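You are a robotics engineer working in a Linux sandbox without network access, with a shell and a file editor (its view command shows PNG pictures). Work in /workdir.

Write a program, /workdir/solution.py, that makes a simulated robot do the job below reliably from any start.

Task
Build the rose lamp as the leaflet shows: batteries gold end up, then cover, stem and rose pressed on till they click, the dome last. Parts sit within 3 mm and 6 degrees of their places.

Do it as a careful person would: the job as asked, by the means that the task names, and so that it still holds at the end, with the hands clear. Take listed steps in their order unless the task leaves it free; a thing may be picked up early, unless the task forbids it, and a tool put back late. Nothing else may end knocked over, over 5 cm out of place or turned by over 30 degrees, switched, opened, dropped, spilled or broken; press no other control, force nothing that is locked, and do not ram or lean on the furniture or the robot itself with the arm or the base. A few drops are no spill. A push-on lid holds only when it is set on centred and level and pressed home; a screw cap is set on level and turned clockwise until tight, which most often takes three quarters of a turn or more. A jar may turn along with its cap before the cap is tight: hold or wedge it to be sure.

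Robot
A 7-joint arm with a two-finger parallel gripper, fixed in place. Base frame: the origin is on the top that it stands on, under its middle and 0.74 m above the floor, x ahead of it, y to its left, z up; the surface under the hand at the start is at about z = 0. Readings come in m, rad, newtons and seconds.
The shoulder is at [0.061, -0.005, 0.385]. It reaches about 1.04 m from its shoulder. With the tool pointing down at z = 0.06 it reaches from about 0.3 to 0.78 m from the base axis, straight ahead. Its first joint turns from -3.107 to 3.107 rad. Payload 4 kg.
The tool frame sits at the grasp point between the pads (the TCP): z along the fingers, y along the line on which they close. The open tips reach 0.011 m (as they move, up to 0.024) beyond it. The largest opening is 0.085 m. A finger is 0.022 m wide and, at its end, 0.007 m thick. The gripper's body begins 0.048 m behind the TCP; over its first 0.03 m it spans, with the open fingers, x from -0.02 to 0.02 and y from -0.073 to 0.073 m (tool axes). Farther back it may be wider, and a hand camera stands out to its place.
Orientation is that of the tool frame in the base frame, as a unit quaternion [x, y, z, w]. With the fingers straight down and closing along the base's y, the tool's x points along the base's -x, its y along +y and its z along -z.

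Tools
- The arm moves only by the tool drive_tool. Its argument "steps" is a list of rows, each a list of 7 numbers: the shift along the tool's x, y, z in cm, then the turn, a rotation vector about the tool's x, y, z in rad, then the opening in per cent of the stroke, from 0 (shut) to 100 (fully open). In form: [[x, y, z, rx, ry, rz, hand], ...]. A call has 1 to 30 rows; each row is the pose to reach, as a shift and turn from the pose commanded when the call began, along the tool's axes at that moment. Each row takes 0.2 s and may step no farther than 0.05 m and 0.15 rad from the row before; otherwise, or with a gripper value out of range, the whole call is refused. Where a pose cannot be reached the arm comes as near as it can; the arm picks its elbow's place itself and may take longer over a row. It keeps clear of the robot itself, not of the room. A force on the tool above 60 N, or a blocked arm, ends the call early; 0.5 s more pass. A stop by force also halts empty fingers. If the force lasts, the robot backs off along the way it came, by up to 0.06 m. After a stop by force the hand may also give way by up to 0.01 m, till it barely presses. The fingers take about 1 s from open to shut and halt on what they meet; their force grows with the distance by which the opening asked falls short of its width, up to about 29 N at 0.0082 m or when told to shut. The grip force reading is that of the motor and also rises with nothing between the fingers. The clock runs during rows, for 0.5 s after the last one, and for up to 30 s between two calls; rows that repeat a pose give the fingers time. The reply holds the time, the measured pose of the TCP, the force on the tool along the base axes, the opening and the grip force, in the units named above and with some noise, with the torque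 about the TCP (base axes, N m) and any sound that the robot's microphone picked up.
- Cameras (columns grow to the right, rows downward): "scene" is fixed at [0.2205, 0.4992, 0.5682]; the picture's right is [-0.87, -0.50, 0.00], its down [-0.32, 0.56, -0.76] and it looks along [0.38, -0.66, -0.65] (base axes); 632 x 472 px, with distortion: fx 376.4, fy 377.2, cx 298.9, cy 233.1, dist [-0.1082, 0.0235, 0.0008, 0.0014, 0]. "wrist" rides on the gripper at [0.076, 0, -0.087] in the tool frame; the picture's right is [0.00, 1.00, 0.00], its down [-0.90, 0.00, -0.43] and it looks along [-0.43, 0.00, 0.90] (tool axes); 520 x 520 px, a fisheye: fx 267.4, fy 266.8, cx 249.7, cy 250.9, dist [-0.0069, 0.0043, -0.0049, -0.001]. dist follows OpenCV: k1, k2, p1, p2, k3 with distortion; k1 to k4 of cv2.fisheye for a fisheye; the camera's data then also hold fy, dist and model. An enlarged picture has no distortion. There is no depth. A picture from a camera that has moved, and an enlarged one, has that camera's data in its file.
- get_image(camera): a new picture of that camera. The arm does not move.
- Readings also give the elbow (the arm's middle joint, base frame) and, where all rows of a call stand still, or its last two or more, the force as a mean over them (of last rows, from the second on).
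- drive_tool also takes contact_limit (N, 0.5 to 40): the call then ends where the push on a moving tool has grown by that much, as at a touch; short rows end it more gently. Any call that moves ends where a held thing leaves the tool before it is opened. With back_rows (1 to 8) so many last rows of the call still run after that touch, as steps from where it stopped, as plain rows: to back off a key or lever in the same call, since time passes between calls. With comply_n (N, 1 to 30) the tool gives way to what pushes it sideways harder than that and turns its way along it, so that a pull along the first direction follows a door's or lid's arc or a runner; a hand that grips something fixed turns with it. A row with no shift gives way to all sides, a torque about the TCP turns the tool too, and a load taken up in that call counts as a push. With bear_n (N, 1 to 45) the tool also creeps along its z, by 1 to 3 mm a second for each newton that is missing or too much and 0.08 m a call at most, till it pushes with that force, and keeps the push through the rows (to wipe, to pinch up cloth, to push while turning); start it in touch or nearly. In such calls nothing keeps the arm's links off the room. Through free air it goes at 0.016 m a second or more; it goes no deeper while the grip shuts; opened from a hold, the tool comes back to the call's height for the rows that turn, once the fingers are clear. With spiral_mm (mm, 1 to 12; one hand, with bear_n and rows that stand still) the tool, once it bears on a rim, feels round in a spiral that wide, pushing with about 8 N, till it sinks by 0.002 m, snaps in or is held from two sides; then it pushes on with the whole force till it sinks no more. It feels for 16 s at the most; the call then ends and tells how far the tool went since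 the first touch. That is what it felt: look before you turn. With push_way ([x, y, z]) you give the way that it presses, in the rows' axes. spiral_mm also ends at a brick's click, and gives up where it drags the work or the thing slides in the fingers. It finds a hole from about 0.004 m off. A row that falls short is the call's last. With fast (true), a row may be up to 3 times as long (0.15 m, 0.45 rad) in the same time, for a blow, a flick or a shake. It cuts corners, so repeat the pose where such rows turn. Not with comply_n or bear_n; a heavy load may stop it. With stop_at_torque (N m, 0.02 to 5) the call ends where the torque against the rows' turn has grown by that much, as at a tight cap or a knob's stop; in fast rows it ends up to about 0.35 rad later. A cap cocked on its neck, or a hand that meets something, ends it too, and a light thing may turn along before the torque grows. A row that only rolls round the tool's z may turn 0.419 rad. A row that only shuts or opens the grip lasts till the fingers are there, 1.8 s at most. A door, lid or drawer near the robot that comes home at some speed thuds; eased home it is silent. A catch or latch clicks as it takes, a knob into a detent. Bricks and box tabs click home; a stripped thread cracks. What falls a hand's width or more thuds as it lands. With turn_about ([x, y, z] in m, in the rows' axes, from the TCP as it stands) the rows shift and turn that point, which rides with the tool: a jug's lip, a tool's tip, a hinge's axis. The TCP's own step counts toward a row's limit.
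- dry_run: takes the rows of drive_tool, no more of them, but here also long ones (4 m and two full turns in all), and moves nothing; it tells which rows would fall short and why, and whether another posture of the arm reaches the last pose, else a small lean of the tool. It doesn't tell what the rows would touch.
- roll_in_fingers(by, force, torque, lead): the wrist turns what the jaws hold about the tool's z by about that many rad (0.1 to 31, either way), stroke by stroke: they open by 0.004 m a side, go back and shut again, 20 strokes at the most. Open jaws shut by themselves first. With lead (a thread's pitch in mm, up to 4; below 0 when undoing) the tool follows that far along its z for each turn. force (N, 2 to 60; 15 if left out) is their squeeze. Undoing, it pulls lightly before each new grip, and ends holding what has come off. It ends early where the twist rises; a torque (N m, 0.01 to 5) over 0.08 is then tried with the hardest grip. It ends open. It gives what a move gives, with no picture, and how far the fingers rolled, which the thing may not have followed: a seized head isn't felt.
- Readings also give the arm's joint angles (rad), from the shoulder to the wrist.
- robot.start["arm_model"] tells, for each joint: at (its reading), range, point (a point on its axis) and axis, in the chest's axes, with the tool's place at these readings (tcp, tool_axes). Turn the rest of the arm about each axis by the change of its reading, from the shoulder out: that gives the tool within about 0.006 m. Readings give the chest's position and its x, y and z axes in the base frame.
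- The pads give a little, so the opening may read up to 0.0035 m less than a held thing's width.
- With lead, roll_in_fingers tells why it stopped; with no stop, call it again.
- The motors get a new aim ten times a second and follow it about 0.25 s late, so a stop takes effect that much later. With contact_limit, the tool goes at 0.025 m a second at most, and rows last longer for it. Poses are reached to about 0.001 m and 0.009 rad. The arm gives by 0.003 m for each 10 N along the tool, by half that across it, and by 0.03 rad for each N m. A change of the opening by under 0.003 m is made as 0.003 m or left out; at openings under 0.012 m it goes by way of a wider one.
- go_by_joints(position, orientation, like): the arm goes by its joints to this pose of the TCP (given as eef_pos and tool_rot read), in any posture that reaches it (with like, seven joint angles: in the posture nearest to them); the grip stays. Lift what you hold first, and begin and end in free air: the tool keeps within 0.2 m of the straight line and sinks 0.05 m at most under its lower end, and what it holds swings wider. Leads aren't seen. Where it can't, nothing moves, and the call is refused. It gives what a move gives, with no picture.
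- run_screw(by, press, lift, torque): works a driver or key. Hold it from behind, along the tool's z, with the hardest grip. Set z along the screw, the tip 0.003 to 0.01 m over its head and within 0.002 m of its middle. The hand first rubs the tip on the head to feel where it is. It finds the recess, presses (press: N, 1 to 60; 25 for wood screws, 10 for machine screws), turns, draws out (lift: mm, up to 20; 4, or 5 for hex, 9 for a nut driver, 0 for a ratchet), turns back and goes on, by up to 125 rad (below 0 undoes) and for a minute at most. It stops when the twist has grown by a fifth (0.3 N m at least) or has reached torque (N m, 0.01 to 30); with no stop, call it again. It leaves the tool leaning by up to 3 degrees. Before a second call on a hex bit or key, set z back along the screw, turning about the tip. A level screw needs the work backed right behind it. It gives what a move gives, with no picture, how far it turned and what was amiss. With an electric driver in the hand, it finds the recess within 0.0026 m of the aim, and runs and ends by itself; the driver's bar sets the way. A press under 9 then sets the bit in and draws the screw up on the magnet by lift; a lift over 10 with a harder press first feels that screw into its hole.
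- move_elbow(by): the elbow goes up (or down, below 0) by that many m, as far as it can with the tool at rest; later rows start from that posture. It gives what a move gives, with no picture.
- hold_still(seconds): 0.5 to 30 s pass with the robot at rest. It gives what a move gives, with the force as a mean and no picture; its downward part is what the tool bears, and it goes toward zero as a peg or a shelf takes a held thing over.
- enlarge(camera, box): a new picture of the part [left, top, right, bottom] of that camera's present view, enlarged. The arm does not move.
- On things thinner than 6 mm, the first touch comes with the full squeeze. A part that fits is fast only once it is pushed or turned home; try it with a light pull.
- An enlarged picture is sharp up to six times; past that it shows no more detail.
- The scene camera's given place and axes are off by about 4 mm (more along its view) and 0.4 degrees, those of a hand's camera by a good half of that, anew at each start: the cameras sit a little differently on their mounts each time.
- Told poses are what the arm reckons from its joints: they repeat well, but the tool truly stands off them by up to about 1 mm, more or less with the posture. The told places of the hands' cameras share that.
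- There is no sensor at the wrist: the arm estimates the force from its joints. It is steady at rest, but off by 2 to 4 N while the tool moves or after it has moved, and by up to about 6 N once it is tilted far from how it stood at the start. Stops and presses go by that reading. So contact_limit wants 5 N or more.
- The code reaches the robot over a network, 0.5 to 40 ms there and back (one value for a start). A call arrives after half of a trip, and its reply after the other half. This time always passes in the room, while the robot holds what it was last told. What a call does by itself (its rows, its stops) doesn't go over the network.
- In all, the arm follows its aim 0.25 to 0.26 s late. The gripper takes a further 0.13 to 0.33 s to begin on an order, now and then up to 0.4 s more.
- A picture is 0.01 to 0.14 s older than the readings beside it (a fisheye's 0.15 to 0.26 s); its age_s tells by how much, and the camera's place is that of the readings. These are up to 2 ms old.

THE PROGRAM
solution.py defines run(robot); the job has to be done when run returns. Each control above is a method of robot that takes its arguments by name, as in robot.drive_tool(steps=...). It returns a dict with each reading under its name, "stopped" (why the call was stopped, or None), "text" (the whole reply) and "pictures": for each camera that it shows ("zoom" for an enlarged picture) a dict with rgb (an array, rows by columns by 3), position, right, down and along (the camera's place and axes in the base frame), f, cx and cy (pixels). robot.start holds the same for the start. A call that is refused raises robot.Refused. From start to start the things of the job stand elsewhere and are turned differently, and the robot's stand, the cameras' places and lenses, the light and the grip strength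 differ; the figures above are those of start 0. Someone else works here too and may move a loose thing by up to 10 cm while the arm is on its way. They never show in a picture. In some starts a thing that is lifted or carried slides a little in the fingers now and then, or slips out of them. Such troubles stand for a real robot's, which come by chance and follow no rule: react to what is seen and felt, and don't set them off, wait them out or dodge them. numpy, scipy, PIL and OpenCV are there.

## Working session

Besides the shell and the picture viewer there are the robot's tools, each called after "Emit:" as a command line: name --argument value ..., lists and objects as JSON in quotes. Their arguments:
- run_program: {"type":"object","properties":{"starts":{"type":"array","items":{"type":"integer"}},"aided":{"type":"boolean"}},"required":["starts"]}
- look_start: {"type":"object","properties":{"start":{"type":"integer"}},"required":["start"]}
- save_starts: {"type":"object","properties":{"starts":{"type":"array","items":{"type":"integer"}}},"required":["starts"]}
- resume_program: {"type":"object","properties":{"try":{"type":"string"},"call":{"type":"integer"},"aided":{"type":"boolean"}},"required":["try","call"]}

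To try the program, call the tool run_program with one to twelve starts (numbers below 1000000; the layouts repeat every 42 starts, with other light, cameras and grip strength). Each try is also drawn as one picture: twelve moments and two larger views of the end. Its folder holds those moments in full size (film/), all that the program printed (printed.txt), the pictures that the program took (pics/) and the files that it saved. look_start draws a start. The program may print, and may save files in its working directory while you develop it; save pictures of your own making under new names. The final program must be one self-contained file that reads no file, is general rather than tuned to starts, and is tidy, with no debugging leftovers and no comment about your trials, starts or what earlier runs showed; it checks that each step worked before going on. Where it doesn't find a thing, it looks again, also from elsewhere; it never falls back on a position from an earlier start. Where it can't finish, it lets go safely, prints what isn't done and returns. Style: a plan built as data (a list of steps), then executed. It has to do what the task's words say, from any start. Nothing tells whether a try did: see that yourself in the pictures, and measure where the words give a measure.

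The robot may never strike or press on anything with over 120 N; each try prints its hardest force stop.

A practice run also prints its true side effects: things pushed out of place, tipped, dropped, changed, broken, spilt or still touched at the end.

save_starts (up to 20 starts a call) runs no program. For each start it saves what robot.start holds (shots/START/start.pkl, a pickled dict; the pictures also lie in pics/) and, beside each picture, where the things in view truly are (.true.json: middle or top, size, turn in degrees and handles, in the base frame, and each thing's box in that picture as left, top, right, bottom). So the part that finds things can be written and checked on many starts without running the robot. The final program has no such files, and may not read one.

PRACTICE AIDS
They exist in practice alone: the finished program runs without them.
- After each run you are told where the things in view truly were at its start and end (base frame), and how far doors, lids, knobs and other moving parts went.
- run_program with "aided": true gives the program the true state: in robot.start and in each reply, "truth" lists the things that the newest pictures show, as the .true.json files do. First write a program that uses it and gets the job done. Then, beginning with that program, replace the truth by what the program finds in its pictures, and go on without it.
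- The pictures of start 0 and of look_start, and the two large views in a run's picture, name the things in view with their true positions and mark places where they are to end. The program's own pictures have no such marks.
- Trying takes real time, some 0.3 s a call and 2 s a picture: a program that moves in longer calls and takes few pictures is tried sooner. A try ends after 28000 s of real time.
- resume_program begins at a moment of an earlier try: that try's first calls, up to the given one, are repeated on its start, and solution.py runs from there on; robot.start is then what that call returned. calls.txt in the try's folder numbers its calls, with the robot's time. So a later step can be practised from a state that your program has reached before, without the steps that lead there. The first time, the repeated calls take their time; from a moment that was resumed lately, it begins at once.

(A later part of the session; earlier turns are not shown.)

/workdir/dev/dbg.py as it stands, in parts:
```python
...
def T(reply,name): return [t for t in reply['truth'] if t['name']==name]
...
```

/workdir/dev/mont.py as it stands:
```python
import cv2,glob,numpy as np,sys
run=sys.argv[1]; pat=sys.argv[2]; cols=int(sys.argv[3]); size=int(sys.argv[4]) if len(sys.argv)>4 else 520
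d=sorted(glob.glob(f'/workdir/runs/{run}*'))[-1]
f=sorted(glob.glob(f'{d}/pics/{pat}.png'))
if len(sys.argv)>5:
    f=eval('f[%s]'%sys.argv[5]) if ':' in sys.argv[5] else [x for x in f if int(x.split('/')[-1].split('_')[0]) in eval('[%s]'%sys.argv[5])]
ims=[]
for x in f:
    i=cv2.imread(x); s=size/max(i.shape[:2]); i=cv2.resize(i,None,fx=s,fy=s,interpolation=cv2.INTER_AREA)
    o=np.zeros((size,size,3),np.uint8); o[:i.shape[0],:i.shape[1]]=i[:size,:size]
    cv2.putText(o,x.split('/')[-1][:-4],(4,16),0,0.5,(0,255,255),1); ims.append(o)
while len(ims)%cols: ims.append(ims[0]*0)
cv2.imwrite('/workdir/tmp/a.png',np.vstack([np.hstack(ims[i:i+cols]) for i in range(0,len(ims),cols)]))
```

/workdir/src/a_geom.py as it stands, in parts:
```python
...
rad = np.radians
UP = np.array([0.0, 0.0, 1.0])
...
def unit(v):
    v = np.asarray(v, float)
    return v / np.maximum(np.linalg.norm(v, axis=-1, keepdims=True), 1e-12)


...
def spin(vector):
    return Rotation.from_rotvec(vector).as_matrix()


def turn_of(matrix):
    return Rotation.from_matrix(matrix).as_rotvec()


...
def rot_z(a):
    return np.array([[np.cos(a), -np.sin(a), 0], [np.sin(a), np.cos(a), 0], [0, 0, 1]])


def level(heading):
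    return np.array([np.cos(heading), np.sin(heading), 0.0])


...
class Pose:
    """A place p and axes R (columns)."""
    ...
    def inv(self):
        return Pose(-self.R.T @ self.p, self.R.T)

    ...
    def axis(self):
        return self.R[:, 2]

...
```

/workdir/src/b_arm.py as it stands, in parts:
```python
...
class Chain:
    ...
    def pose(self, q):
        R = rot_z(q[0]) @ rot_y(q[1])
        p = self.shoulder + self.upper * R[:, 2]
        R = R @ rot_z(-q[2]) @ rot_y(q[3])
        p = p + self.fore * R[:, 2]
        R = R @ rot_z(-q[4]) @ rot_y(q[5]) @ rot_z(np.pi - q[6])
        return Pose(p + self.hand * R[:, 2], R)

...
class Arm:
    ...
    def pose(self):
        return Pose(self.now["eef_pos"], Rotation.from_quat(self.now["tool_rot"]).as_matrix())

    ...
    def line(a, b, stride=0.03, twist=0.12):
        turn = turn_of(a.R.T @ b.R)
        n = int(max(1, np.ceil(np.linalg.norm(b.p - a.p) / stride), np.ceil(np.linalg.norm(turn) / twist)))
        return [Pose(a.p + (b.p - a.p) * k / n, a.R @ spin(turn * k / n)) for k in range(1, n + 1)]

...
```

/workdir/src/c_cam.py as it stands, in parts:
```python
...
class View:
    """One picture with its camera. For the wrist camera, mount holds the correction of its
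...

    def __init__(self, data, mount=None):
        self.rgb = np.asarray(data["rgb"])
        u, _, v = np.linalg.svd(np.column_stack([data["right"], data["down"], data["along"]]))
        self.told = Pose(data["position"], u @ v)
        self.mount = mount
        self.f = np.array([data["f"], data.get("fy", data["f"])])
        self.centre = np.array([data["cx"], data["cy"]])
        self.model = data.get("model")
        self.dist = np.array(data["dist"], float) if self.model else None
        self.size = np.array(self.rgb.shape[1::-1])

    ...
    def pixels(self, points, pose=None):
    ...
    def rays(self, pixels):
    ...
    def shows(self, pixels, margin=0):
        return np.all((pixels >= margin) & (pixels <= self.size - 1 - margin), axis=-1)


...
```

Emit:
run_program --starts '[23]'

```text
start 23: the program ran to its end; ended at 69 s after 40 calls; force stops 0; side effects: none; picture: runs/008_start23/film.png
truly, at the start (base frame, m): lamp base middle [0.464, 0.015, 0.02], turned 39.0 degrees; battery middle [0.666, 0.283, 0.025], turned -126.0 degrees; battery middle [0.624, 0.338, 0.025], turned 41.0 degrees; battery middle [0.789, 0.212, 0.025], turned -95.0 degrees; leaf pick middle [0.675, 0.18, 0.042], turned -135.0 degrees; leaf pick middle [0.633, 0.138, 0.042], turned -135.0 degrees; lamp dome middle [0.345, -0.129, 0.072], turned -19.0 degrees; battery cover middle [0.651, 0.056, 0.037], turned -135.0 degrees; light stem middle [0.449, 0.317, 0.006], turned 46.0 degrees; lamp rose middle [0.812, 0.19, 0.02], turned -60.0 degrees; lamp parts board middle [0.612, 0.159, 0.009], turned -135.0 degrees
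truly, at the end (base frame, m): lamp base middle [0.464, 0.015, 0.02], turned 39.0 degrees; battery middle [0.666, 0.283, 0.025], turned -126.0 degrees; battery middle [0.624, 0.338, 0.025], turned 41.0 degrees; battery middle [0.789, 0.212, 0.025], turned -95.0 degrees; leaf pick middle [0.675, 0.18, 0.042], turned -135.0 degrees; leaf pick middle [0.633, 0.138, 0.042], turned -135.0 degrees; lamp dome middle [0.345, -0.129, 0.072], turned -19.0 degrees; battery cover middle [0.651, 0.056, 0.037], turned -135.0 degrees; light stem middle [0.449, 0.317, 0.006], turned 46.0 degrees; lamp rose middle [0.812, 0.19, 0.02], turned -60.0 degrees; rose lamp leaflet middle [0.728, -0.099, 0.133], turned -135.0 degrees; lamp parts board middle [0.612, 0.159, 0.009], turned -135.0 degrees
ease 0.45381128182544817
[ 0.202  0.913  0.487  1.723 -1.297  0.901 -0.897] [-0.1023  0.8665  0.      1.7139 -0.9567  0.6038 -1.0874]
ease -0.4746731173718084
[ 0.37   0.82   0.367  2.166 -2.353  0.578 -0.588] [ 0.1051  0.7927  0.      2.154  -2.6747  0.4206 -0.1549]
ease 0.18795101373883938
[0.555 0.866 0.106 2.091 2.037 0.518 0.218] [0.4813 0.866  0.     2.0917 2.012  0.5916 0.2634]
ease 0.6523660439257211
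[ 0.066  1.098  0.244  1.108 -0.906  0.895 -1.499] [-0.0397  1.0919  0.      1.104  -0.6494  0.8024 -1.6281]
ease -0.015667443191762914
[ 0.148  0.927 -0.096  1.489 -0.122  0.117  0.281] [ 0.2038  0.9208  0.      1.5001 -0.6802  0.1343  0.7942]
ease 0.7801013153939498
[ 0.297  0.623 -0.017  1.749  0.37   1.192  0.52 ] [0.3123 0.6225 0.     1.7506 0.3629 1.1886 0.5263]
ease 0.5321668819555174
[-0.197  0.312  0.312  2.011 -0.134  0.824  0.066] [-0.4384  0.3105  0.      1.9986  0.0012  0.8224 -0.086 ]
ease 0.5288054909811832
[ 0.101  0.641 -0.117  1.641  0.794  0.714  1.599] [0.1805 0.6352 0.     1.6429 0.6991 0.6788 1.6622]
[ 0.6488 -0.0199  0.25  ] [0.368, 0.894, -0.096, 0.236]
[ 0.6488 -0.0199  0.25  ] [0.368, 0.894, -0.096, 0.236]
[ 0.6487 -0.0199  0.25  ] [0.368, 0.894, -0.096, 0.236]
[ 0.6488 -0.0199  0.25  ] [0.368, 0.894, -0.096, 0.236]
[ 0.6488 -0.0199  0.25  ] [0.368, 0.894, -0.096, 0.236]
[ 0.6488 -0.0199  0.25  ] [0.368, 0.894, -0.096, 0.236]
```

```bash
cd /workdir; python3 dev/mont.py 008 '*zoom' 5 390
```

```text
(no output)
```

View /workdir/tmp/a.png

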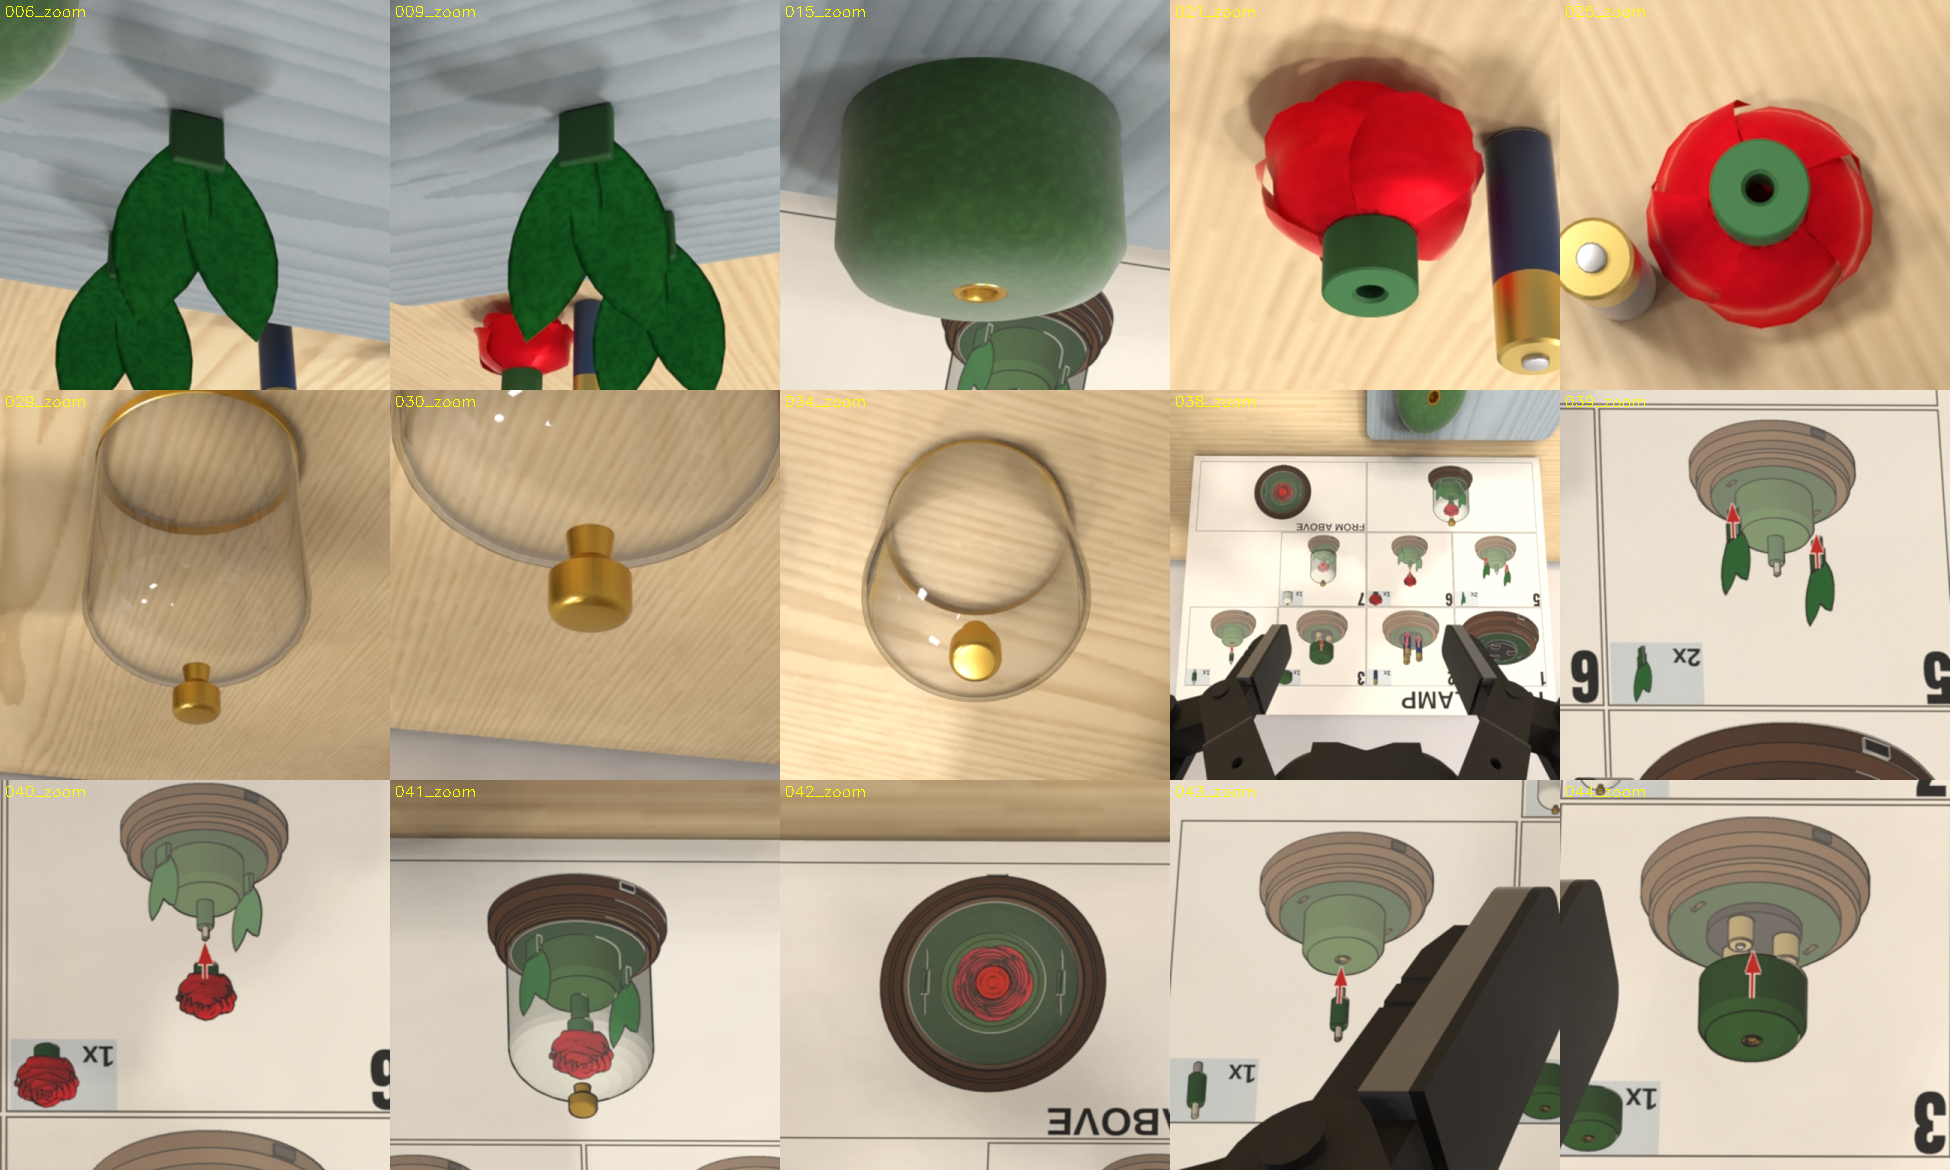

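```bash
cd /workdir; cat > dev/load.py <<'E'
import json,glob,cv2,numpy as np,pickle,sys,os
def src(*names):
    g={}
    code=''.join(open(f).read() for f in sorted(glob.glob('/workdir/src/*.py')) if not names or os.path.basename(f)[0] in names)
    open('/workdir/tmp/all.py','w').write(code)
    exec(compile(code,'/workdir/tmp/all.py','exec'),g); return g
def data(run,name):
    d=sorted(glob.glob(f'/workdir/runs/{run}*'))[-1]
    f=glob.glob(f'{d}/pics/{name}*.png')[0]
    j=json.load(open(f[:-4]+'.json')); j['rgb']=cv2.imread(f)[:,:,::-1].copy(); return j
def tile(ims,cols,size,out='/workdir/tmp/a.png'):
    r=[]
    for i in ims:
        s=size/max(i.shape[:2]); i=cv2.resize(i,None,fx=s,fy=s,interpolation=cv2.INTER_AREA if s<1 else cv2.INTER_LINEAR)
        o=np.zeros((size,size,3),np.uint8); o[:i.shape[0],:i.shape[1]]=i[:size,:size,::-1]; r.append(o)
    while len(r)%cols: r.append(r[0]*0)
    cv2.imwrite(out,np.vstack([np.hstack(r[i:i+cols]) for i in range(0,len(r),cols)]))
np.set_printoptions(precision=4,suppress=True,linewidth=170)
E
cat > dev/col.py <<'E'
from load import *
g=src('a','b','c'); View=g['View']
for s in range(31):
    d=pickle.load(open(f'/workdir/shots/{s}/start.pkl','rb')); out=[]
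    for c in ('wrist','scene'):
        v=View(d['pictures'][c])
        th=json.load(open(f'/workdir/shots/{s}/pics/000_{c}.true.json'))['things']
        im=v.rgb.reshape(-1,3).astype(float)+4
        a=np.log(im[:,0]/im[:,1]);b=np.log(im[:,2]/im[:,1])
        m=(im[:,1]>70)&(b<-0.17)&(a>0.03)&(im[:,0]<257)
        out.append('%s frac %.2f a %.3f b %.3f G %3d'%(c,m.mean(),np.median(a[m]),np.median(b[m]),np.median(im[m,1])))
        m=(im[:,1]>70)&(b>0.02)&(a<-0.02)
        out.append('board %.2f %.2f'%(np.median(a[m]),np.median(b[m])) if m.sum()>200 else '-')
    print(s,*out)
E
cd dev; python3 col.py; cat ../runs/008*/pics/006_zoom.json
```

```text
0 wrist frac 0.40 a 0.111 b -0.226 G 184 board -0.07 0.03 scene frac 0.40 a 0.132 b -0.220 G 174 board -0.06 0.06
1 wrist frac 0.23 a 0.129 b -0.253 G 203 board -0.06 0.02 scene frac 0.33 a 0.176 b -0.292 G 143 -
2 wrist frac 0.40 a 0.126 b -0.207 G 197 board -0.06 0.05 scene frac 0.24 a 0.119 b -0.250 G 163 board -0.07 0.04
3 wrist frac 0.43 a 0.142 b -0.260 G 163 board -0.04 0.02 scene frac 0.30 a 0.159 b -0.308 G 135 -
4 wrist frac 0.36 a 0.141 b -0.249 G 184 - scene frac 0.25 a 0.134 b -0.276 G 169 board -0.04 0.11
5 wrist frac 0.32 a 0.153 b -0.260 G 184 - scene frac 0.37 a 0.099 b -0.230 G 174 board -0.08 0.03
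6 wrist frac 0.40 a 0.105 b -0.231 G 157 board -0.08 0.04 scene frac 0.29 a 0.109 b -0.241 G 153 board -0.09 0.04
7 wrist frac 0.41 a 0.123 b -0.258 G 118 board -0.07 0.03 scene frac 0.43 a 0.088 b -0.237 G 147 board -0.11 0.04
8 wrist frac 0.32 a 0.118 b -0.240 G 156 board -0.07 0.03 scene frac 0.40 a 0.137 b -0.247 G 150 board -0.06 0.04
9 wrist frac 0.42 a 0.121 b -0.253 G 178 - scene frac 0.28 a 0.131 b -0.271 G 170 board -0.04 0.11
10 wrist frac 0.20 a 0.048 b -0.199 G 161 board -0.06 0.03 scene frac 0.26 a 0.151 b -0.279 G 120 board -0.05 0.02
11 wrist frac 0.11 a 0.041 b -0.197 G 132 board -0.08 0.04 scene frac 0.32 a 0.107 b -0.253 G 161 board -0.09 0.03
12 wrist frac 0.41 a 0.155 b -0.268 G 147 - scene frac 0.37 a 0.105 b -0.265 G 153 board -0.09 0.03
13 wrist frac 0.31 a 0.150 b -0.274 G 180 - scene frac 0.26 a 0.139 b -0.292 G 150 -
14 wrist frac 0.40 a 0.145 b -0.242 G 165 board -0.04 0.02 scene frac 0.39 a 0.159 b -0.278 G 174 -
15 wrist frac 0.27 a 0.170 b -0.276 G 193 - scene frac 0.33 a 0.180 b -0.298 G 159 -
16 wrist frac 0.39 a 0.105 b -0.238 G 175 board -0.07 0.03 scene frac 0.19 a 0.095 b -0.264 G 160 board -0.10 0.03
17 wrist frac 0.33 a 0.122 b -0.251 G 121 board -0.07 0.04 scene frac 0.26 a 0.142 b -0.262 G 134 board -0.04 0.03
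18 wrist frac 0.41 a 0.120 b -0.257 G 149 board -0.07 0.03 scene frac 0.27 a 0.148 b -0.271 G 145 board -0.05 0.02
19 wrist frac 0.41 a 0.121 b -0.248 G 193 board -0.06 0.03 scene frac 0.37 a 0.167 b -0.280 G 156 -
20 wrist frac 0.39 a 0.086 b -0.220 G 187 board -0.10 0.04 scene frac 0.28 a 0.150 b -0.277 G 164 board -0.05 0.02
21 wrist frac 0.36 a 0.142 b -0.272 G 141 - scene frac 0.40 a 0.173 b -0.296 G 163 -
22 wrist frac 0.40 a 0.155 b -0.255 G 166 board -0.03 0.02 scene frac 0.35 a 0.201 b -0.288 G 161 -
23 wrist frac 0.32 a 0.143 b -0.256 G 196 - scene frac 0.29 a 0.146 b -0.235 G 178 board -0.04 0.05
24 wrist frac 0.36 a 0.076 b -0.202 G 186 board -0.10 0.06 scene frac 0.30 a 0.121 b -0.231 G 167 board -0.07 0.06
25 wrist frac 0.47 a 0.161 b -0.279 G 188 - scene frac 0.30 a 0.131 b -0.269 G 159 board -0.04 0.11
26 wrist frac 0.40 a 0.113 b -0.240 G 150 board -0.07 0.03 scene frac 0.27 a 0.174 b -0.275 G 172 -
27 wrist frac 0.40 a 0.149 b -0.280 G 179 - scene frac 0.38 a 0.150 b -0.299 G 164 -
28 wrist frac 0.42 a 0.109 b -0.225 G 175 board -0.08 0.04 scene frac 0.35 a 0.134 b -0.261 G 157 board -0.06 0.02
29 wrist frac 0.31 a 0.130 b -0.232 G 146 board -0.06 0.04 scene frac 0.32 a 0.123 b -0.240 G 165 board -0.06 0.05
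30 wrist frac 0.37 a 0.129 b -0.252 G 159 board -0.05 0.02 scene frac 0.26 a 0.134 b -0.265 G 153 board -0.06 0.02
{"position": [0.5641, -0.0094, 0.1604], "right": [-0.9046, 0.4261, 0.0039], "down": [0.2485, 0.52, 0.8173], "along": [0.3462, 0.7403, -0.5762], "f": 1109.4, "cx": 260.6, "cy": 263.9, "age_s": 0.228}
```

View /workdir/tmp/sheet_scene_12.png

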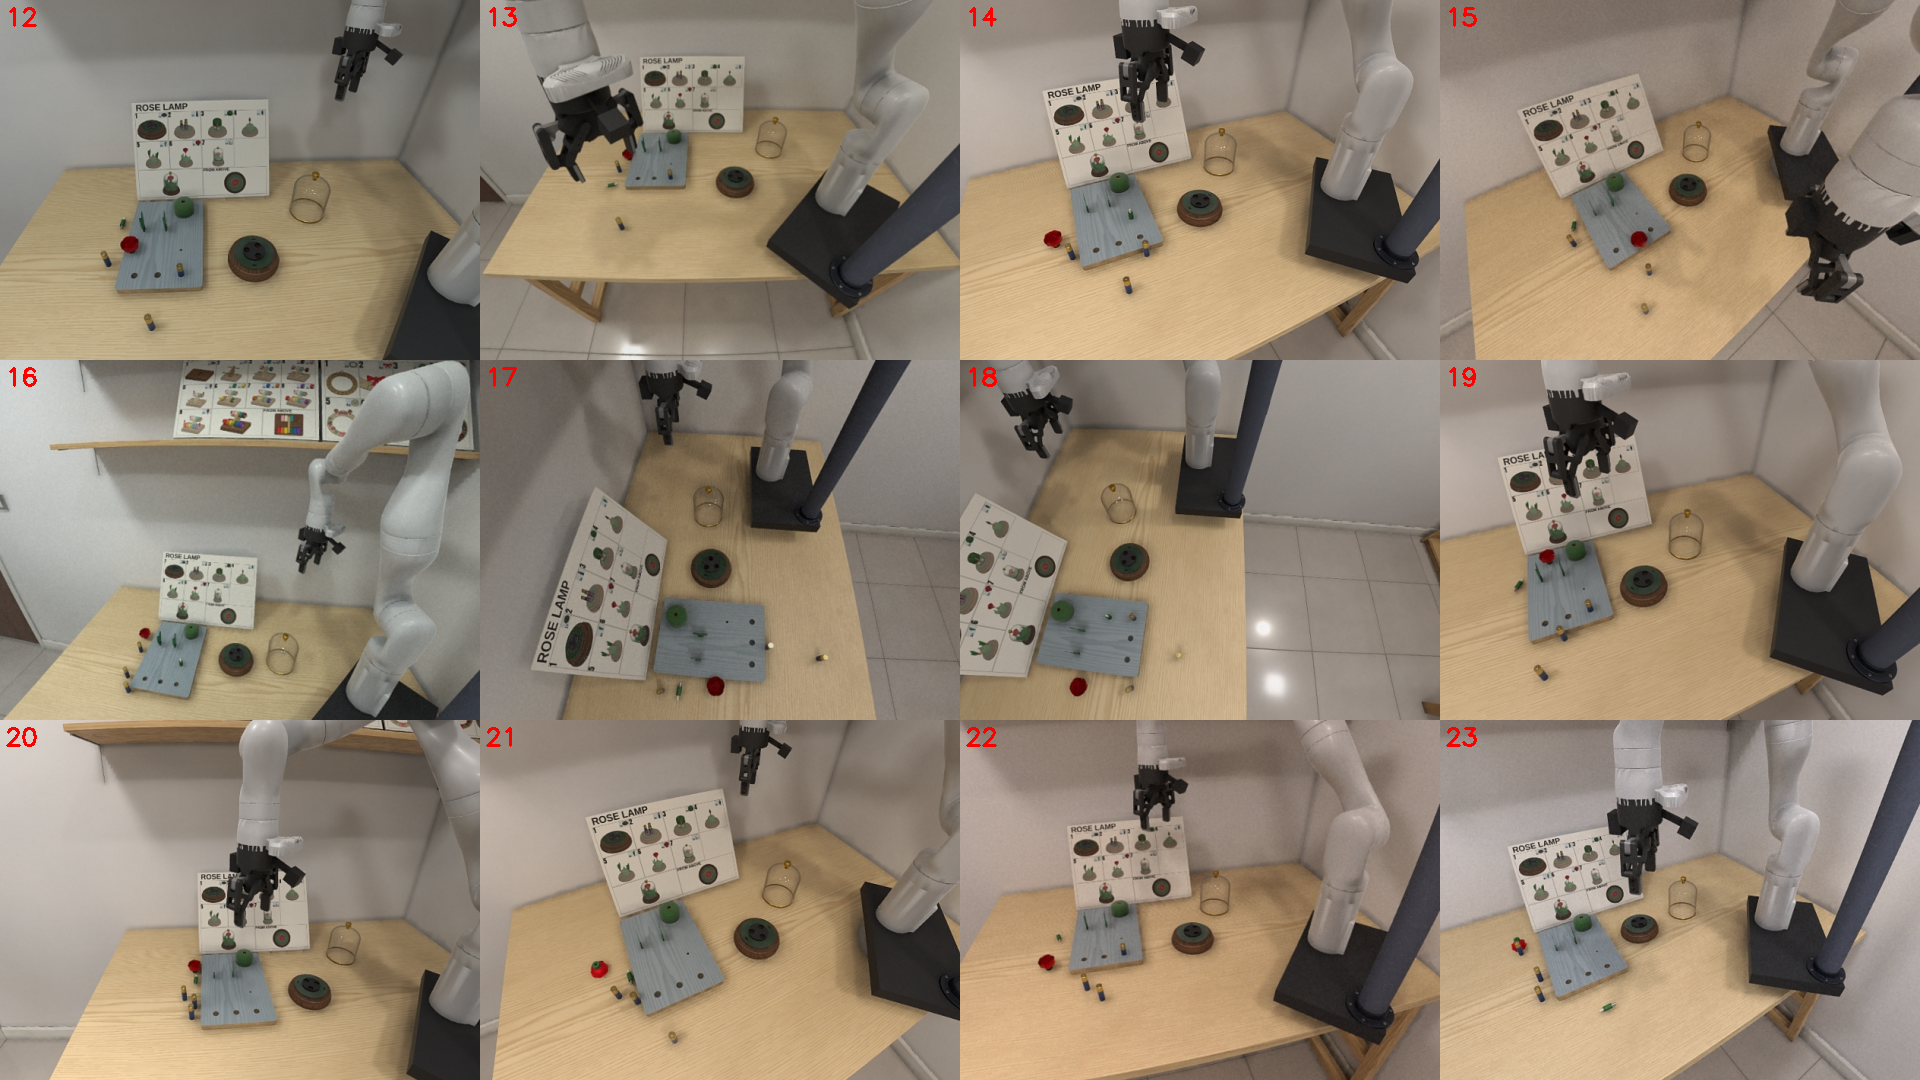

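```bash
cd /workdir; cat > dev/bp.py <<'E'
from load import *
g=src('a','b','c'); globals().update(g)
# leaf outline by back projection on its plane
def plane(v,px,P,n):
    r=v.rays(px); return v.pose.p+r*(((P-v.pose.p)@n)/(r@n))[:,None]
ims=[]
for run,name,P in (('008','006',[0.633,0.138,0]),('008','009',[0.633,0.138,0]),('006','039',[0.598,0.244,0])):
    v=View(data(run,name)); P=np.array(P); ey=level(rad(-45))
    Y,Z=np.meshgrid(np.linspace(-0.03,0.03,601),np.linspace(0.085,0.01,751))
    px=v.pixels(P+Y[...,None]*ey+Z[...,None]*UP).astype(np.float32)
    im=cv2.remap(v.rgb,px[...,0],px[...,1],1)
    for k in range(0,601,100): im[:,k]=(255,255,0)
    for k in range(50,751,100): im[k,:]=(255,255,0)
    ims.append(im)
tile(ims,3,751)
E
cd dev; python3 bp.py
```

```text
(no output)
```

View /workdir/tmp/a.png

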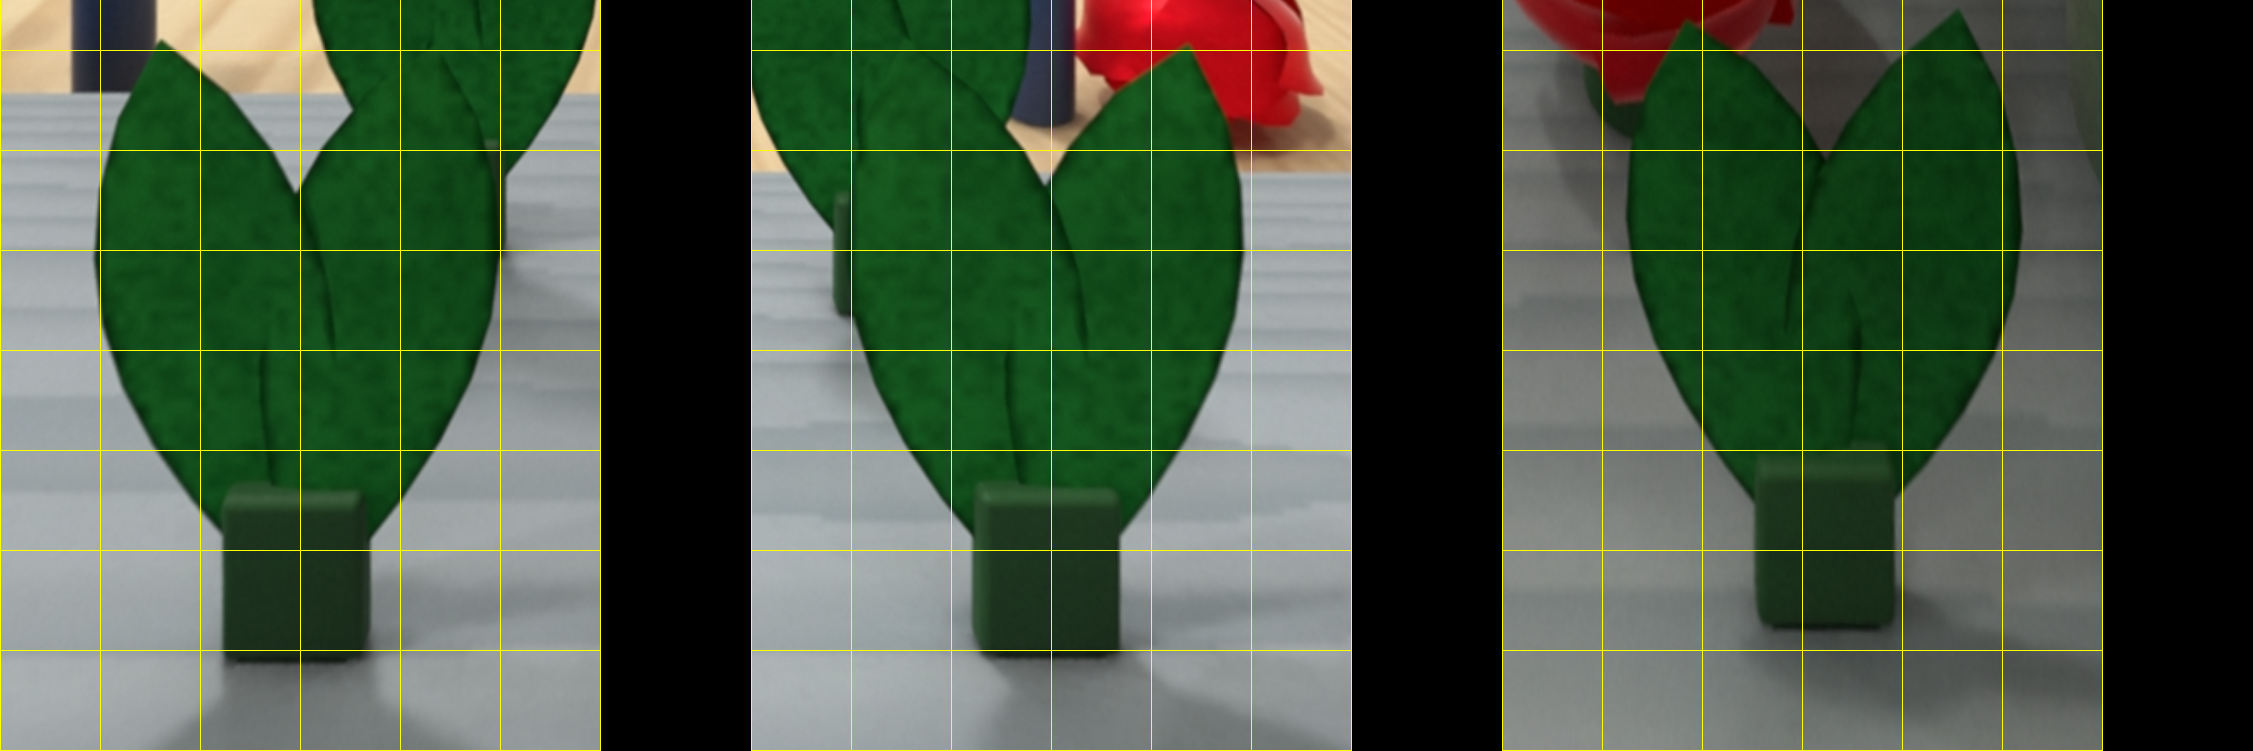

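```bash
cd /workdir; cat > src/d_shape.py <<'E'


# ---------------------------------------------------------------- shapes and their outlines

def soft(x, width):
    return np.clip(0.5 + x / (2 * width), 0, 1)


def colour_map(view, name):
    """How much each pixel looks like one of the kit's colours, from 0 to 1."""
    if name not in view.maps:
        rgb = cv2.GaussianBlur(view.rgb.astype(np.float32), (0, 0), 0.8) + 4
        a, b = np.log(rgb[..., 0] / rgb[..., 1]), np.log(rgb[..., 2] / rgb[..., 1])
        light = rgb.max(axis=2) / max(np.percentile(rgb[::4, ::4, 0], 90), 130)
        view.maps[name] = {
            "green": lambda: soft(np.minimum(-a, 0.02 - b) - 0.07, 0.05) * soft(-a - b - 0.14, 0.06),
            "red": lambda: soft(a - 0.75, 0.15) * soft(a - b - 0.6, 0.15) * soft(b + 0.45, 0.15),
            "gold": lambda: soft(-b - 0.55, 0.12) * soft(a + 0.08, 0.05) * soft(0.6 - a, 0.1) * soft(light - 0.3, 0.1),
            "navy": lambda: soft(0.55 - light, 0.1) * soft(b - a + 0.05, 0.08) * soft(b + 0.12, 0.06),
            "blue": lambda: soft(0.62 - light, 0.1) * soft(b - 0.17, 0.06) * soft(b - a - 0.24, 0.08),
            "brown": lambda: soft(a - 0.24, 0.06) * soft(0.75 - a, 0.1) * soft(b + 0.55, 0.1) * soft(0.85 - light, 0.1),
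            "grey": lambda: soft(0.13 - np.abs(a), 0.05) * soft(0.17 - np.abs(b), 0.05) * soft(0.7 - light, 0.1),
            "hole": lambda: soft(0.24 - light, 0.08),
            "board": lambda: soft(b + 0.06, 0.03) * soft(b - a - 0.01, 0.03) * soft(0.2 - b, 0.05) * soft(light - 0.3, 0.08),
            "paper": lambda: soft(b + 0.16, 0.04) * soft(a - b - 0.02, 0.03) * soft(light - 0.6, 0.1),
        }.get(name, lambda: np.zeros_like(a))().astype(np.float32)
    return view.maps[name]


def sample(image, pixels):
    pixels = pixels.astype(np.float32)
    return cv2.remap(image, pixels[..., 0], pixels[..., 1], cv2.INTER_LINEAR, borderMode=cv2.BORDER_REPLICATE)


def ring(radius, z, at=(0.0, 0.0)):
    t = np.linspace(0, 2 * np.pi, 48, endpoint=False)
    return np.column_stack([at[0] + radius * np.cos(t), at[1] + radius * np.sin(t), np.full(len(t), z)])


def corners(low, high):
    return np.array([[x, y, z] for x in (low[0], high[0]) for y in (low[1], high[1]) for z in (low[2], high[2])], float)


def barrel(colour, *profile):
    """A convex solid of revolution from its (radius, height) corners, in mm."""
    return colour, np.vstack([ring(r, z) for r, z in profile]) / 1000, 0


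def disc(colour, radius, z, facing=1, at=(0.0, 0.0)):
    """A round mark that is seen from above (facing 1) or from below (-1), in mm."""
    return colour, ring(radius, z, at) / 1000, facing


class Shape:
    """A thing drawn as coloured patches (colour, points, facing), stacked along its z axis.
    A patch is the hull of its points; one with facing None is a flat polygon."""

    def __init__(self, *patches):
        self.colours = [patch[0] for patch in patches]
        self.facing = [patch[2] for patch in patches]
        self.points = np.vstack([patch[1] for patch in patches])
        self.first = np.cumsum([0] + [len(patch[1]) for patch in patches])
        self.height = np.array([patch[1][:, 2].mean() for patch in patches])

    def draw(self, view, pose):
        """A picture of patch numbers (-1 outside), and each patch's border as indices of points."""
        pixels = np.clip(view.pixels(pose.at(self.points)), -3000, 3000)
        eye = pose.inv().at(view.pose.p)[2]
        labels = np.full(view.rgb.shape[:2], -1, np.int16)
        borders = []
        for k in np.argsort(-np.abs(self.height - eye), kind="stable"):
            if self.facing[k] and self.facing[k] * (eye - self.height[k]) <= 0:
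                continue
            index = np.arange(self.first[k], self.first[k + 1])
            if self.facing[k] is not None:
                index = index[cv2.convexHull(pixels[index].astype(np.float32), returnPoints=False)[:, 0]]
            cv2.fillPoly(labels, [np.round(pixels[index] * 16).astype(np.int32)], int(k), shift=4)
            borders.append((k, index))
        return labels, borders, pixels

    def outline(self, view, pose, blockers=(), spacing=5.0):
        """Points on the visible borders between colours: their places on the thing, their outward
        normals in the picture and the patches inside and outside."""
        labels, borders, pixels = self.draw(view, pose)
        rank = np.full(len(self.colours) + 1, -1)
        rank[[k for k, _ in borders]] = np.arange(len(borders))
        rows = []
        for k, i in borders:
            j = np.roll(i, -1)
            edge = pixels[j] - pixels[i]
            length = np.linalg.norm(edge, axis=1)
            ends = np.cumsum(length)
            marks = np.arange(spacing / 2, ends[-1], spacing)
            side = np.searchsorted(ends, marks)
            share = 1 - (ends[side] - marks) / length[side]
            sense = np.sign(np.sum(pixels[i, 0] * pixels[j, 1] - pixels[j, 0] * pixels[i, 1]))
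            normal = sense * unit(edge[side][:, ::-1] * [1, -1])
            rows.append(np.column_stack([i[side], j[side], share, normal, np.full(len(side), k)]))
        rows = np.vstack(rows)
        local = self.between(rows)
        at = view.pixels(pose.at(local))
        keep = view.shows(at, 6) & ~hidden(view.pose.p, pose.at(local), blockers)
        rows, local, at = rows[keep], local[keep], at[keep]
        normal, patch = rows[:, 3:5], rows[:, 5].astype(int)
        inner, outer = (labels[tuple(np.round(at + s * normal).astype(int).T[::-1])] for s in (-2, 2))
        names = np.array(self.colours + [""])
        keep = (inner == patch) & (names[outer] != names[patch]) & (rank[outer] < rank[patch])
        self.rows = rows[keep]
        return local[keep], normal[keep], names[patch[keep]], names[outer[keep]]

    def between(self, rows):
        return self.points[rows[:, 0].astype(int)] * (1 - rows[:, 2:3]) + self.points[rows[:, 1].astype(int)] * rows[:, 2:3]


class Box:
    """A block, from low to high in the axes of a pose."""

    def __init__(self, pose, low, high):
        self.pose = pose @ Pose((np.array(low) + high) / 2)
        self.half = np.abs(np.array(high) - low) / 2

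    def gap(self, points):
        out = np.abs((points - self.pose.p) @ self.pose.R) - self.half
        return np.linalg.norm(np.maximum(out, 0), axis=-1) + np.minimum(out.max(axis=-1), 0)


def hidden(eye, points, boxes, margin=0.001):
    """Which points lie behind one of the boxes as seen from the eye."""
    result = np.zeros(len(points), bool)
    for box in boxes:
        start = (eye - box.pose.p) @ box.pose.R
        way = (points - eye) @ box.pose.R + 1e-12
        a, b = (-box.half - margin - start) / way, (box.half + margin - start) / way
        enter, leave = np.minimum(a, b).max(axis=1), np.maximum(a, b).min(axis=1)
        result |= (enter < leave) & (enter < 1) & (enter > 0)
    return result


def find_edges(view, at, normal, inside, outside, reach):
    """Searches along each normal for the border. Gives its offset in pixels and its strength."""
    width = 2 if reach <= 4 else 4
    steps = np.arange(-reach - width - 1, reach + width + 2, dtype=np.float32)
    tangent = normal[:, ::-1] * [1, -1]
    lines = at[:, None] + steps[None, :, None] * normal[:, None]

    def jump(profile):
        total = np.cumsum(profile, axis=1)
        n = len(steps) - 2 * width
        before = total[:, width - 1:width - 1 + n] - total[:, :n] + profile[:, :n]
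        return (total[:, 2 * width:] - total[:, width:width + n] - before) / width

    rgb = sum(sample(view.rgb, lines + s * tangent[:, None]).astype(np.float32) for s in (-1.5, 0, 1.5)) / 3
    contrast = np.linalg.norm(jump(rgb), axis=2)
    fits = np.zeros(lines.shape[:2], np.float32)
    for names, sign in ((inside, -1), (outside, 1)):
        for name in set(names) - {""}:
            fits[names == name] += sign * sample(colour_map(view, name), lines[names == name])
    offsets = steps[width:-width]
    score = (np.clip(jump(fits), -0.1, 1) + 0.15) * np.sqrt(contrast) * np.exp(-0.4 * (offsets / (reach + 1)) ** 2)
    rows = np.arange(len(at))
    best = 1 + np.argmax(score[:, 1:-1], axis=1)
    for _ in range(2):
        near = np.clip(best[:, None] + [-1, 0, 1], 1, len(offsets) - 2)
        best = near[rows, np.argmax(contrast[rows[:, None], near], axis=1)]
    left, peak, right = (contrast[rows, best + s] for s in (-1, 0, 1))
    shift = np.clip(0.5 * (left - right) / np.minimum(left - 2 * peak + right, -1e-3), -1, 1)
    strength = soft(peak - 14, 8) * (peak >= np.maximum(left, right)) * soft(score[rows, best] - 1.2, 1.0)
    return offsets[best] + shift, strength


def fit_outline(shape, pose, views, leeway, reaches=(0.006, 0.003, 0.0015, 0.0007, 0.0005), blockers=(), mount=None):
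    """Moves a shape till its outline lies on the edges in the pictures.

    leeway tells how far the given pose may be off: a shift along and a turn about the base axes
    (six numbers), or the axes of a pose given with it. With mount, the wrist camera's correction is
    fitted too, in place. Gives the pose and the share of the outline that lies on an edge."""
    frame, sigma = leeway if isinstance(leeway[0], Pose) else (Pose(pose.p), leeway)
    scale = np.array([*sigma, *([0.003] * 3 + [0.005] * 3 if mount is not None else [])], float)
    x = np.zeros(len(scale))
    if mount is not None:
        x[6:] = mount / scale[6:]

    def place(x):
        step = x * scale
        if mount is not None:
            mount[:] = step[6:]
        return frame @ Pose(step[:3], spin(step[3:6])) @ frame.inv() @ pose

    share = 0.0
    for reach in reaches:
        now, lines = place(x), []
        for view in views:
            local, normal, inside, outside = shape.outline(view, now, [*blockers, *view.blockers])
            if len(local):
                per_metre = view.f[0] / np.linalg.norm(now.at(local.mean(axis=0)) - view.pose.p)
                pixels = int(np.clip(round(reach * per_metre), 3, 60))
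                at = view.pixels(now.at(local))
                offset, strength = find_edges(view, at, normal, inside, outside, pixels)
                lines.append((view, local, normal, at + normal * offset[:, None], strength, max(0.7, pixels / 5)))
        if sum(len(line[1]) for line in lines) < 12:
            return now, 0.0

        def misses(x):
            now = place(x)
            return np.concatenate([np.sum((view.pixels(now.at(local)) - goal) * normal, axis=1) / spread
                                   for view, local, normal, goal, _, spread in lines])

        strength = np.concatenate([line[4] for line in lines])
        for widen in (3.0, 1.5, 1.0, 1.0):
            miss = misses(x)
            slope = np.column_stack([(misses(x + 1e-3 * e) - miss) / 1e-3 for e in np.eye(len(x))])
            weight = 0.25 * strength / (1 + (miss / widen) ** 2) ** 1.5
            x = x - np.linalg.solve(slope.T @ (slope * weight[:, None]) + np.eye(len(x)), slope.T @ (weight * miss) + x)
        spread = np.concatenate([np.full(len(line[1]), line[5]) for line in lines])
        share = float(np.mean((strength > 0.3) & (np.abs(misses(x) * spread) < 1.5)))
    return place(x), share
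E
python3 - <<'E'
import re
s=open('/workdir/src/c_cam.py').read()
s=s.replace("def __init__(self, data, mount=None):","def __init__(self, data, mount=None, blockers=()):").replace("        self.mount = mount\n","        self.mount = mount\n        self.blockers = blockers\n        self.maps = {}\n")
open('/workdir/src/c_cam.py','w').write(s)
E
cat >> dev/load.py <<'E'
def overlay(shape,pose,v,blockers=(),col=(0,255,255),im=None):
    im=v.rgb.copy() if im is None else im
    local,n,i,o=shape.outline(v,pose,[*blockers,*v.blockers])
    for p in v.pixels(pose.at(local)): cv2.circle(im,(int(round(p[0]*16)),int(round(p[1]*16))),14,col,-1,cv2.LINE_AA,4)
    return im
E
cat > dev/fitdims.py <<'E'
from load import *
g=src('a','b','c','d'); globals().update(g)
def fitdims(make,par,free,pose,views,sig,mount=None,reaches=(8,5,3,3,3),psig=2.0):
    par=dict(par); names=list(free)
    x0=np.array([par[k] for k in names]); x=np.zeros(len(names)+6+(6 if mount is not None else 0))
    if mount is not None: x[-6:]=mount/([0.003]*3+[0.005]*3)
    def un(x):
        p=dict(par); p.update(zip(names,x0+psig*x[:len(names)]))
        d=x[len(names):len(names)+6]*sig
        if mount is not None: mount[:]=x[-6:]*([0.003]*3+[0.005]*3)
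        return p,Pose(pose.p+d[:3],spin(d[3:])@pose.R)
    for reach in reaches:
        p,P=un(x); sh=make(**p); L=[]
        for v in views:
            local,n,i,o=sh.outline(v,P,spacing=3); at=v.pixels(P.at(local))
            off,st=find_edges(v,at,n,i,o,reach); L.append((v,sh.rows.copy(),n,at+n*off[:,None],st))
        def res(x):
            p,P=un(x); sh=make(**p)
            return np.concatenate([np.sum((v.pixels(P.at(sh.between(r)))-goal)*n,1)*st for v,r,n,goal,st in L]+[x*0.5])
        x=least_squares(res,x,loss='cauchy',f_scale=max(0.4,reach/8)).x
    p,P=un(x); r=res(x); print('median res',np.median(np.abs(r)),{k:round(float(p[k]),2) for k in names},P.p,np.degrees(turn_of(P.R)))
    return make(**p),P
def base(r0=63,z0=2,r1=62.5,z1=20,r2=58,z2=26,r3=47,z3=35,r4=26,z4=40,rw=7.5,dw=17.3,ds=38,sx=2,sy=5):
    return Shape(barrel('brown',(r0,0),(r0,z0),(r1,z1),(r2,z2)),barrel('brown',(r3,z2),(r3,z3)),disc('green',r3,z3),
        barrel('side',(r4,z3),(r4,z4)),disc('grey',r4,z4),*[disc('hole',rw,z4+.01,1,dw*level(rad(t))[:2]) for t in (90,210,330)],
        *[('hole',corners((s*ds-sx,-sy,z3+.01),(s*ds+sx,sy,z3+.01))/1000,1) for s in (-1,1)])
import inspect
def defaults(f): return {k:v.default for k,v in inspect.signature(f).parameters.items()}
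if __name__=='__main__':
    mount=np.zeros(6)
    views=[View(data('007',n),mount) for n in ('014','021','027','033')]
    P=Pose([0.317,0.156,0],rot_z(rad(-112)))
    P,q=fit_outline(base(),P,views,[.005,.005,1e-4,1e-5,1e-5,.05],mount=mount); print(P.p,np.degrees(P.yaw),q,mount)
    sh,P=fitdims(base,defaults(base),['r0','r1','z1','r2','z2','r3','z3','r4','rw','dw','ds','sx','sy'],P,views,np.array([.005,.005,.002,.003,.003,.05]),mount); print(mount)
    tile([overlay(sh,P,v) for v in views],4,520)
    pickle.dump(mount,open('/workdir/tmp/m27.pkl','wb'))
E
cd dev; time python3 fitdims.py
```

```text
[ 0.3176  0.1566 -0.0001] -112.34877819675364 0.5134615384615384 [-0.0013 -0.0044  0.0033 -0.0031 -0.0054 -0.0002]
median res 0.19204518592002345 {'r0': 61.92, 'r1': 63.27, 'z1': 10.35, 'r2': 57.86, 'z2': 25.44, 'r3': 47.46, 'z3': 34.05, 'r4': 26.22, 'rw': 7.41, 'dw': 17.51, 'ds': 37.89, 'sx': 1.57, 'sy': 5.0} [ 0.3176  0.1567 -0.001 ] [   0.1509    0.0695 -112.42  ]
[-0.0013 -0.0023  0.0031  0.0096 -0.0055  0.0004]
real	0m6.742s
user	0m9.886s
sys	0m0.287s
```

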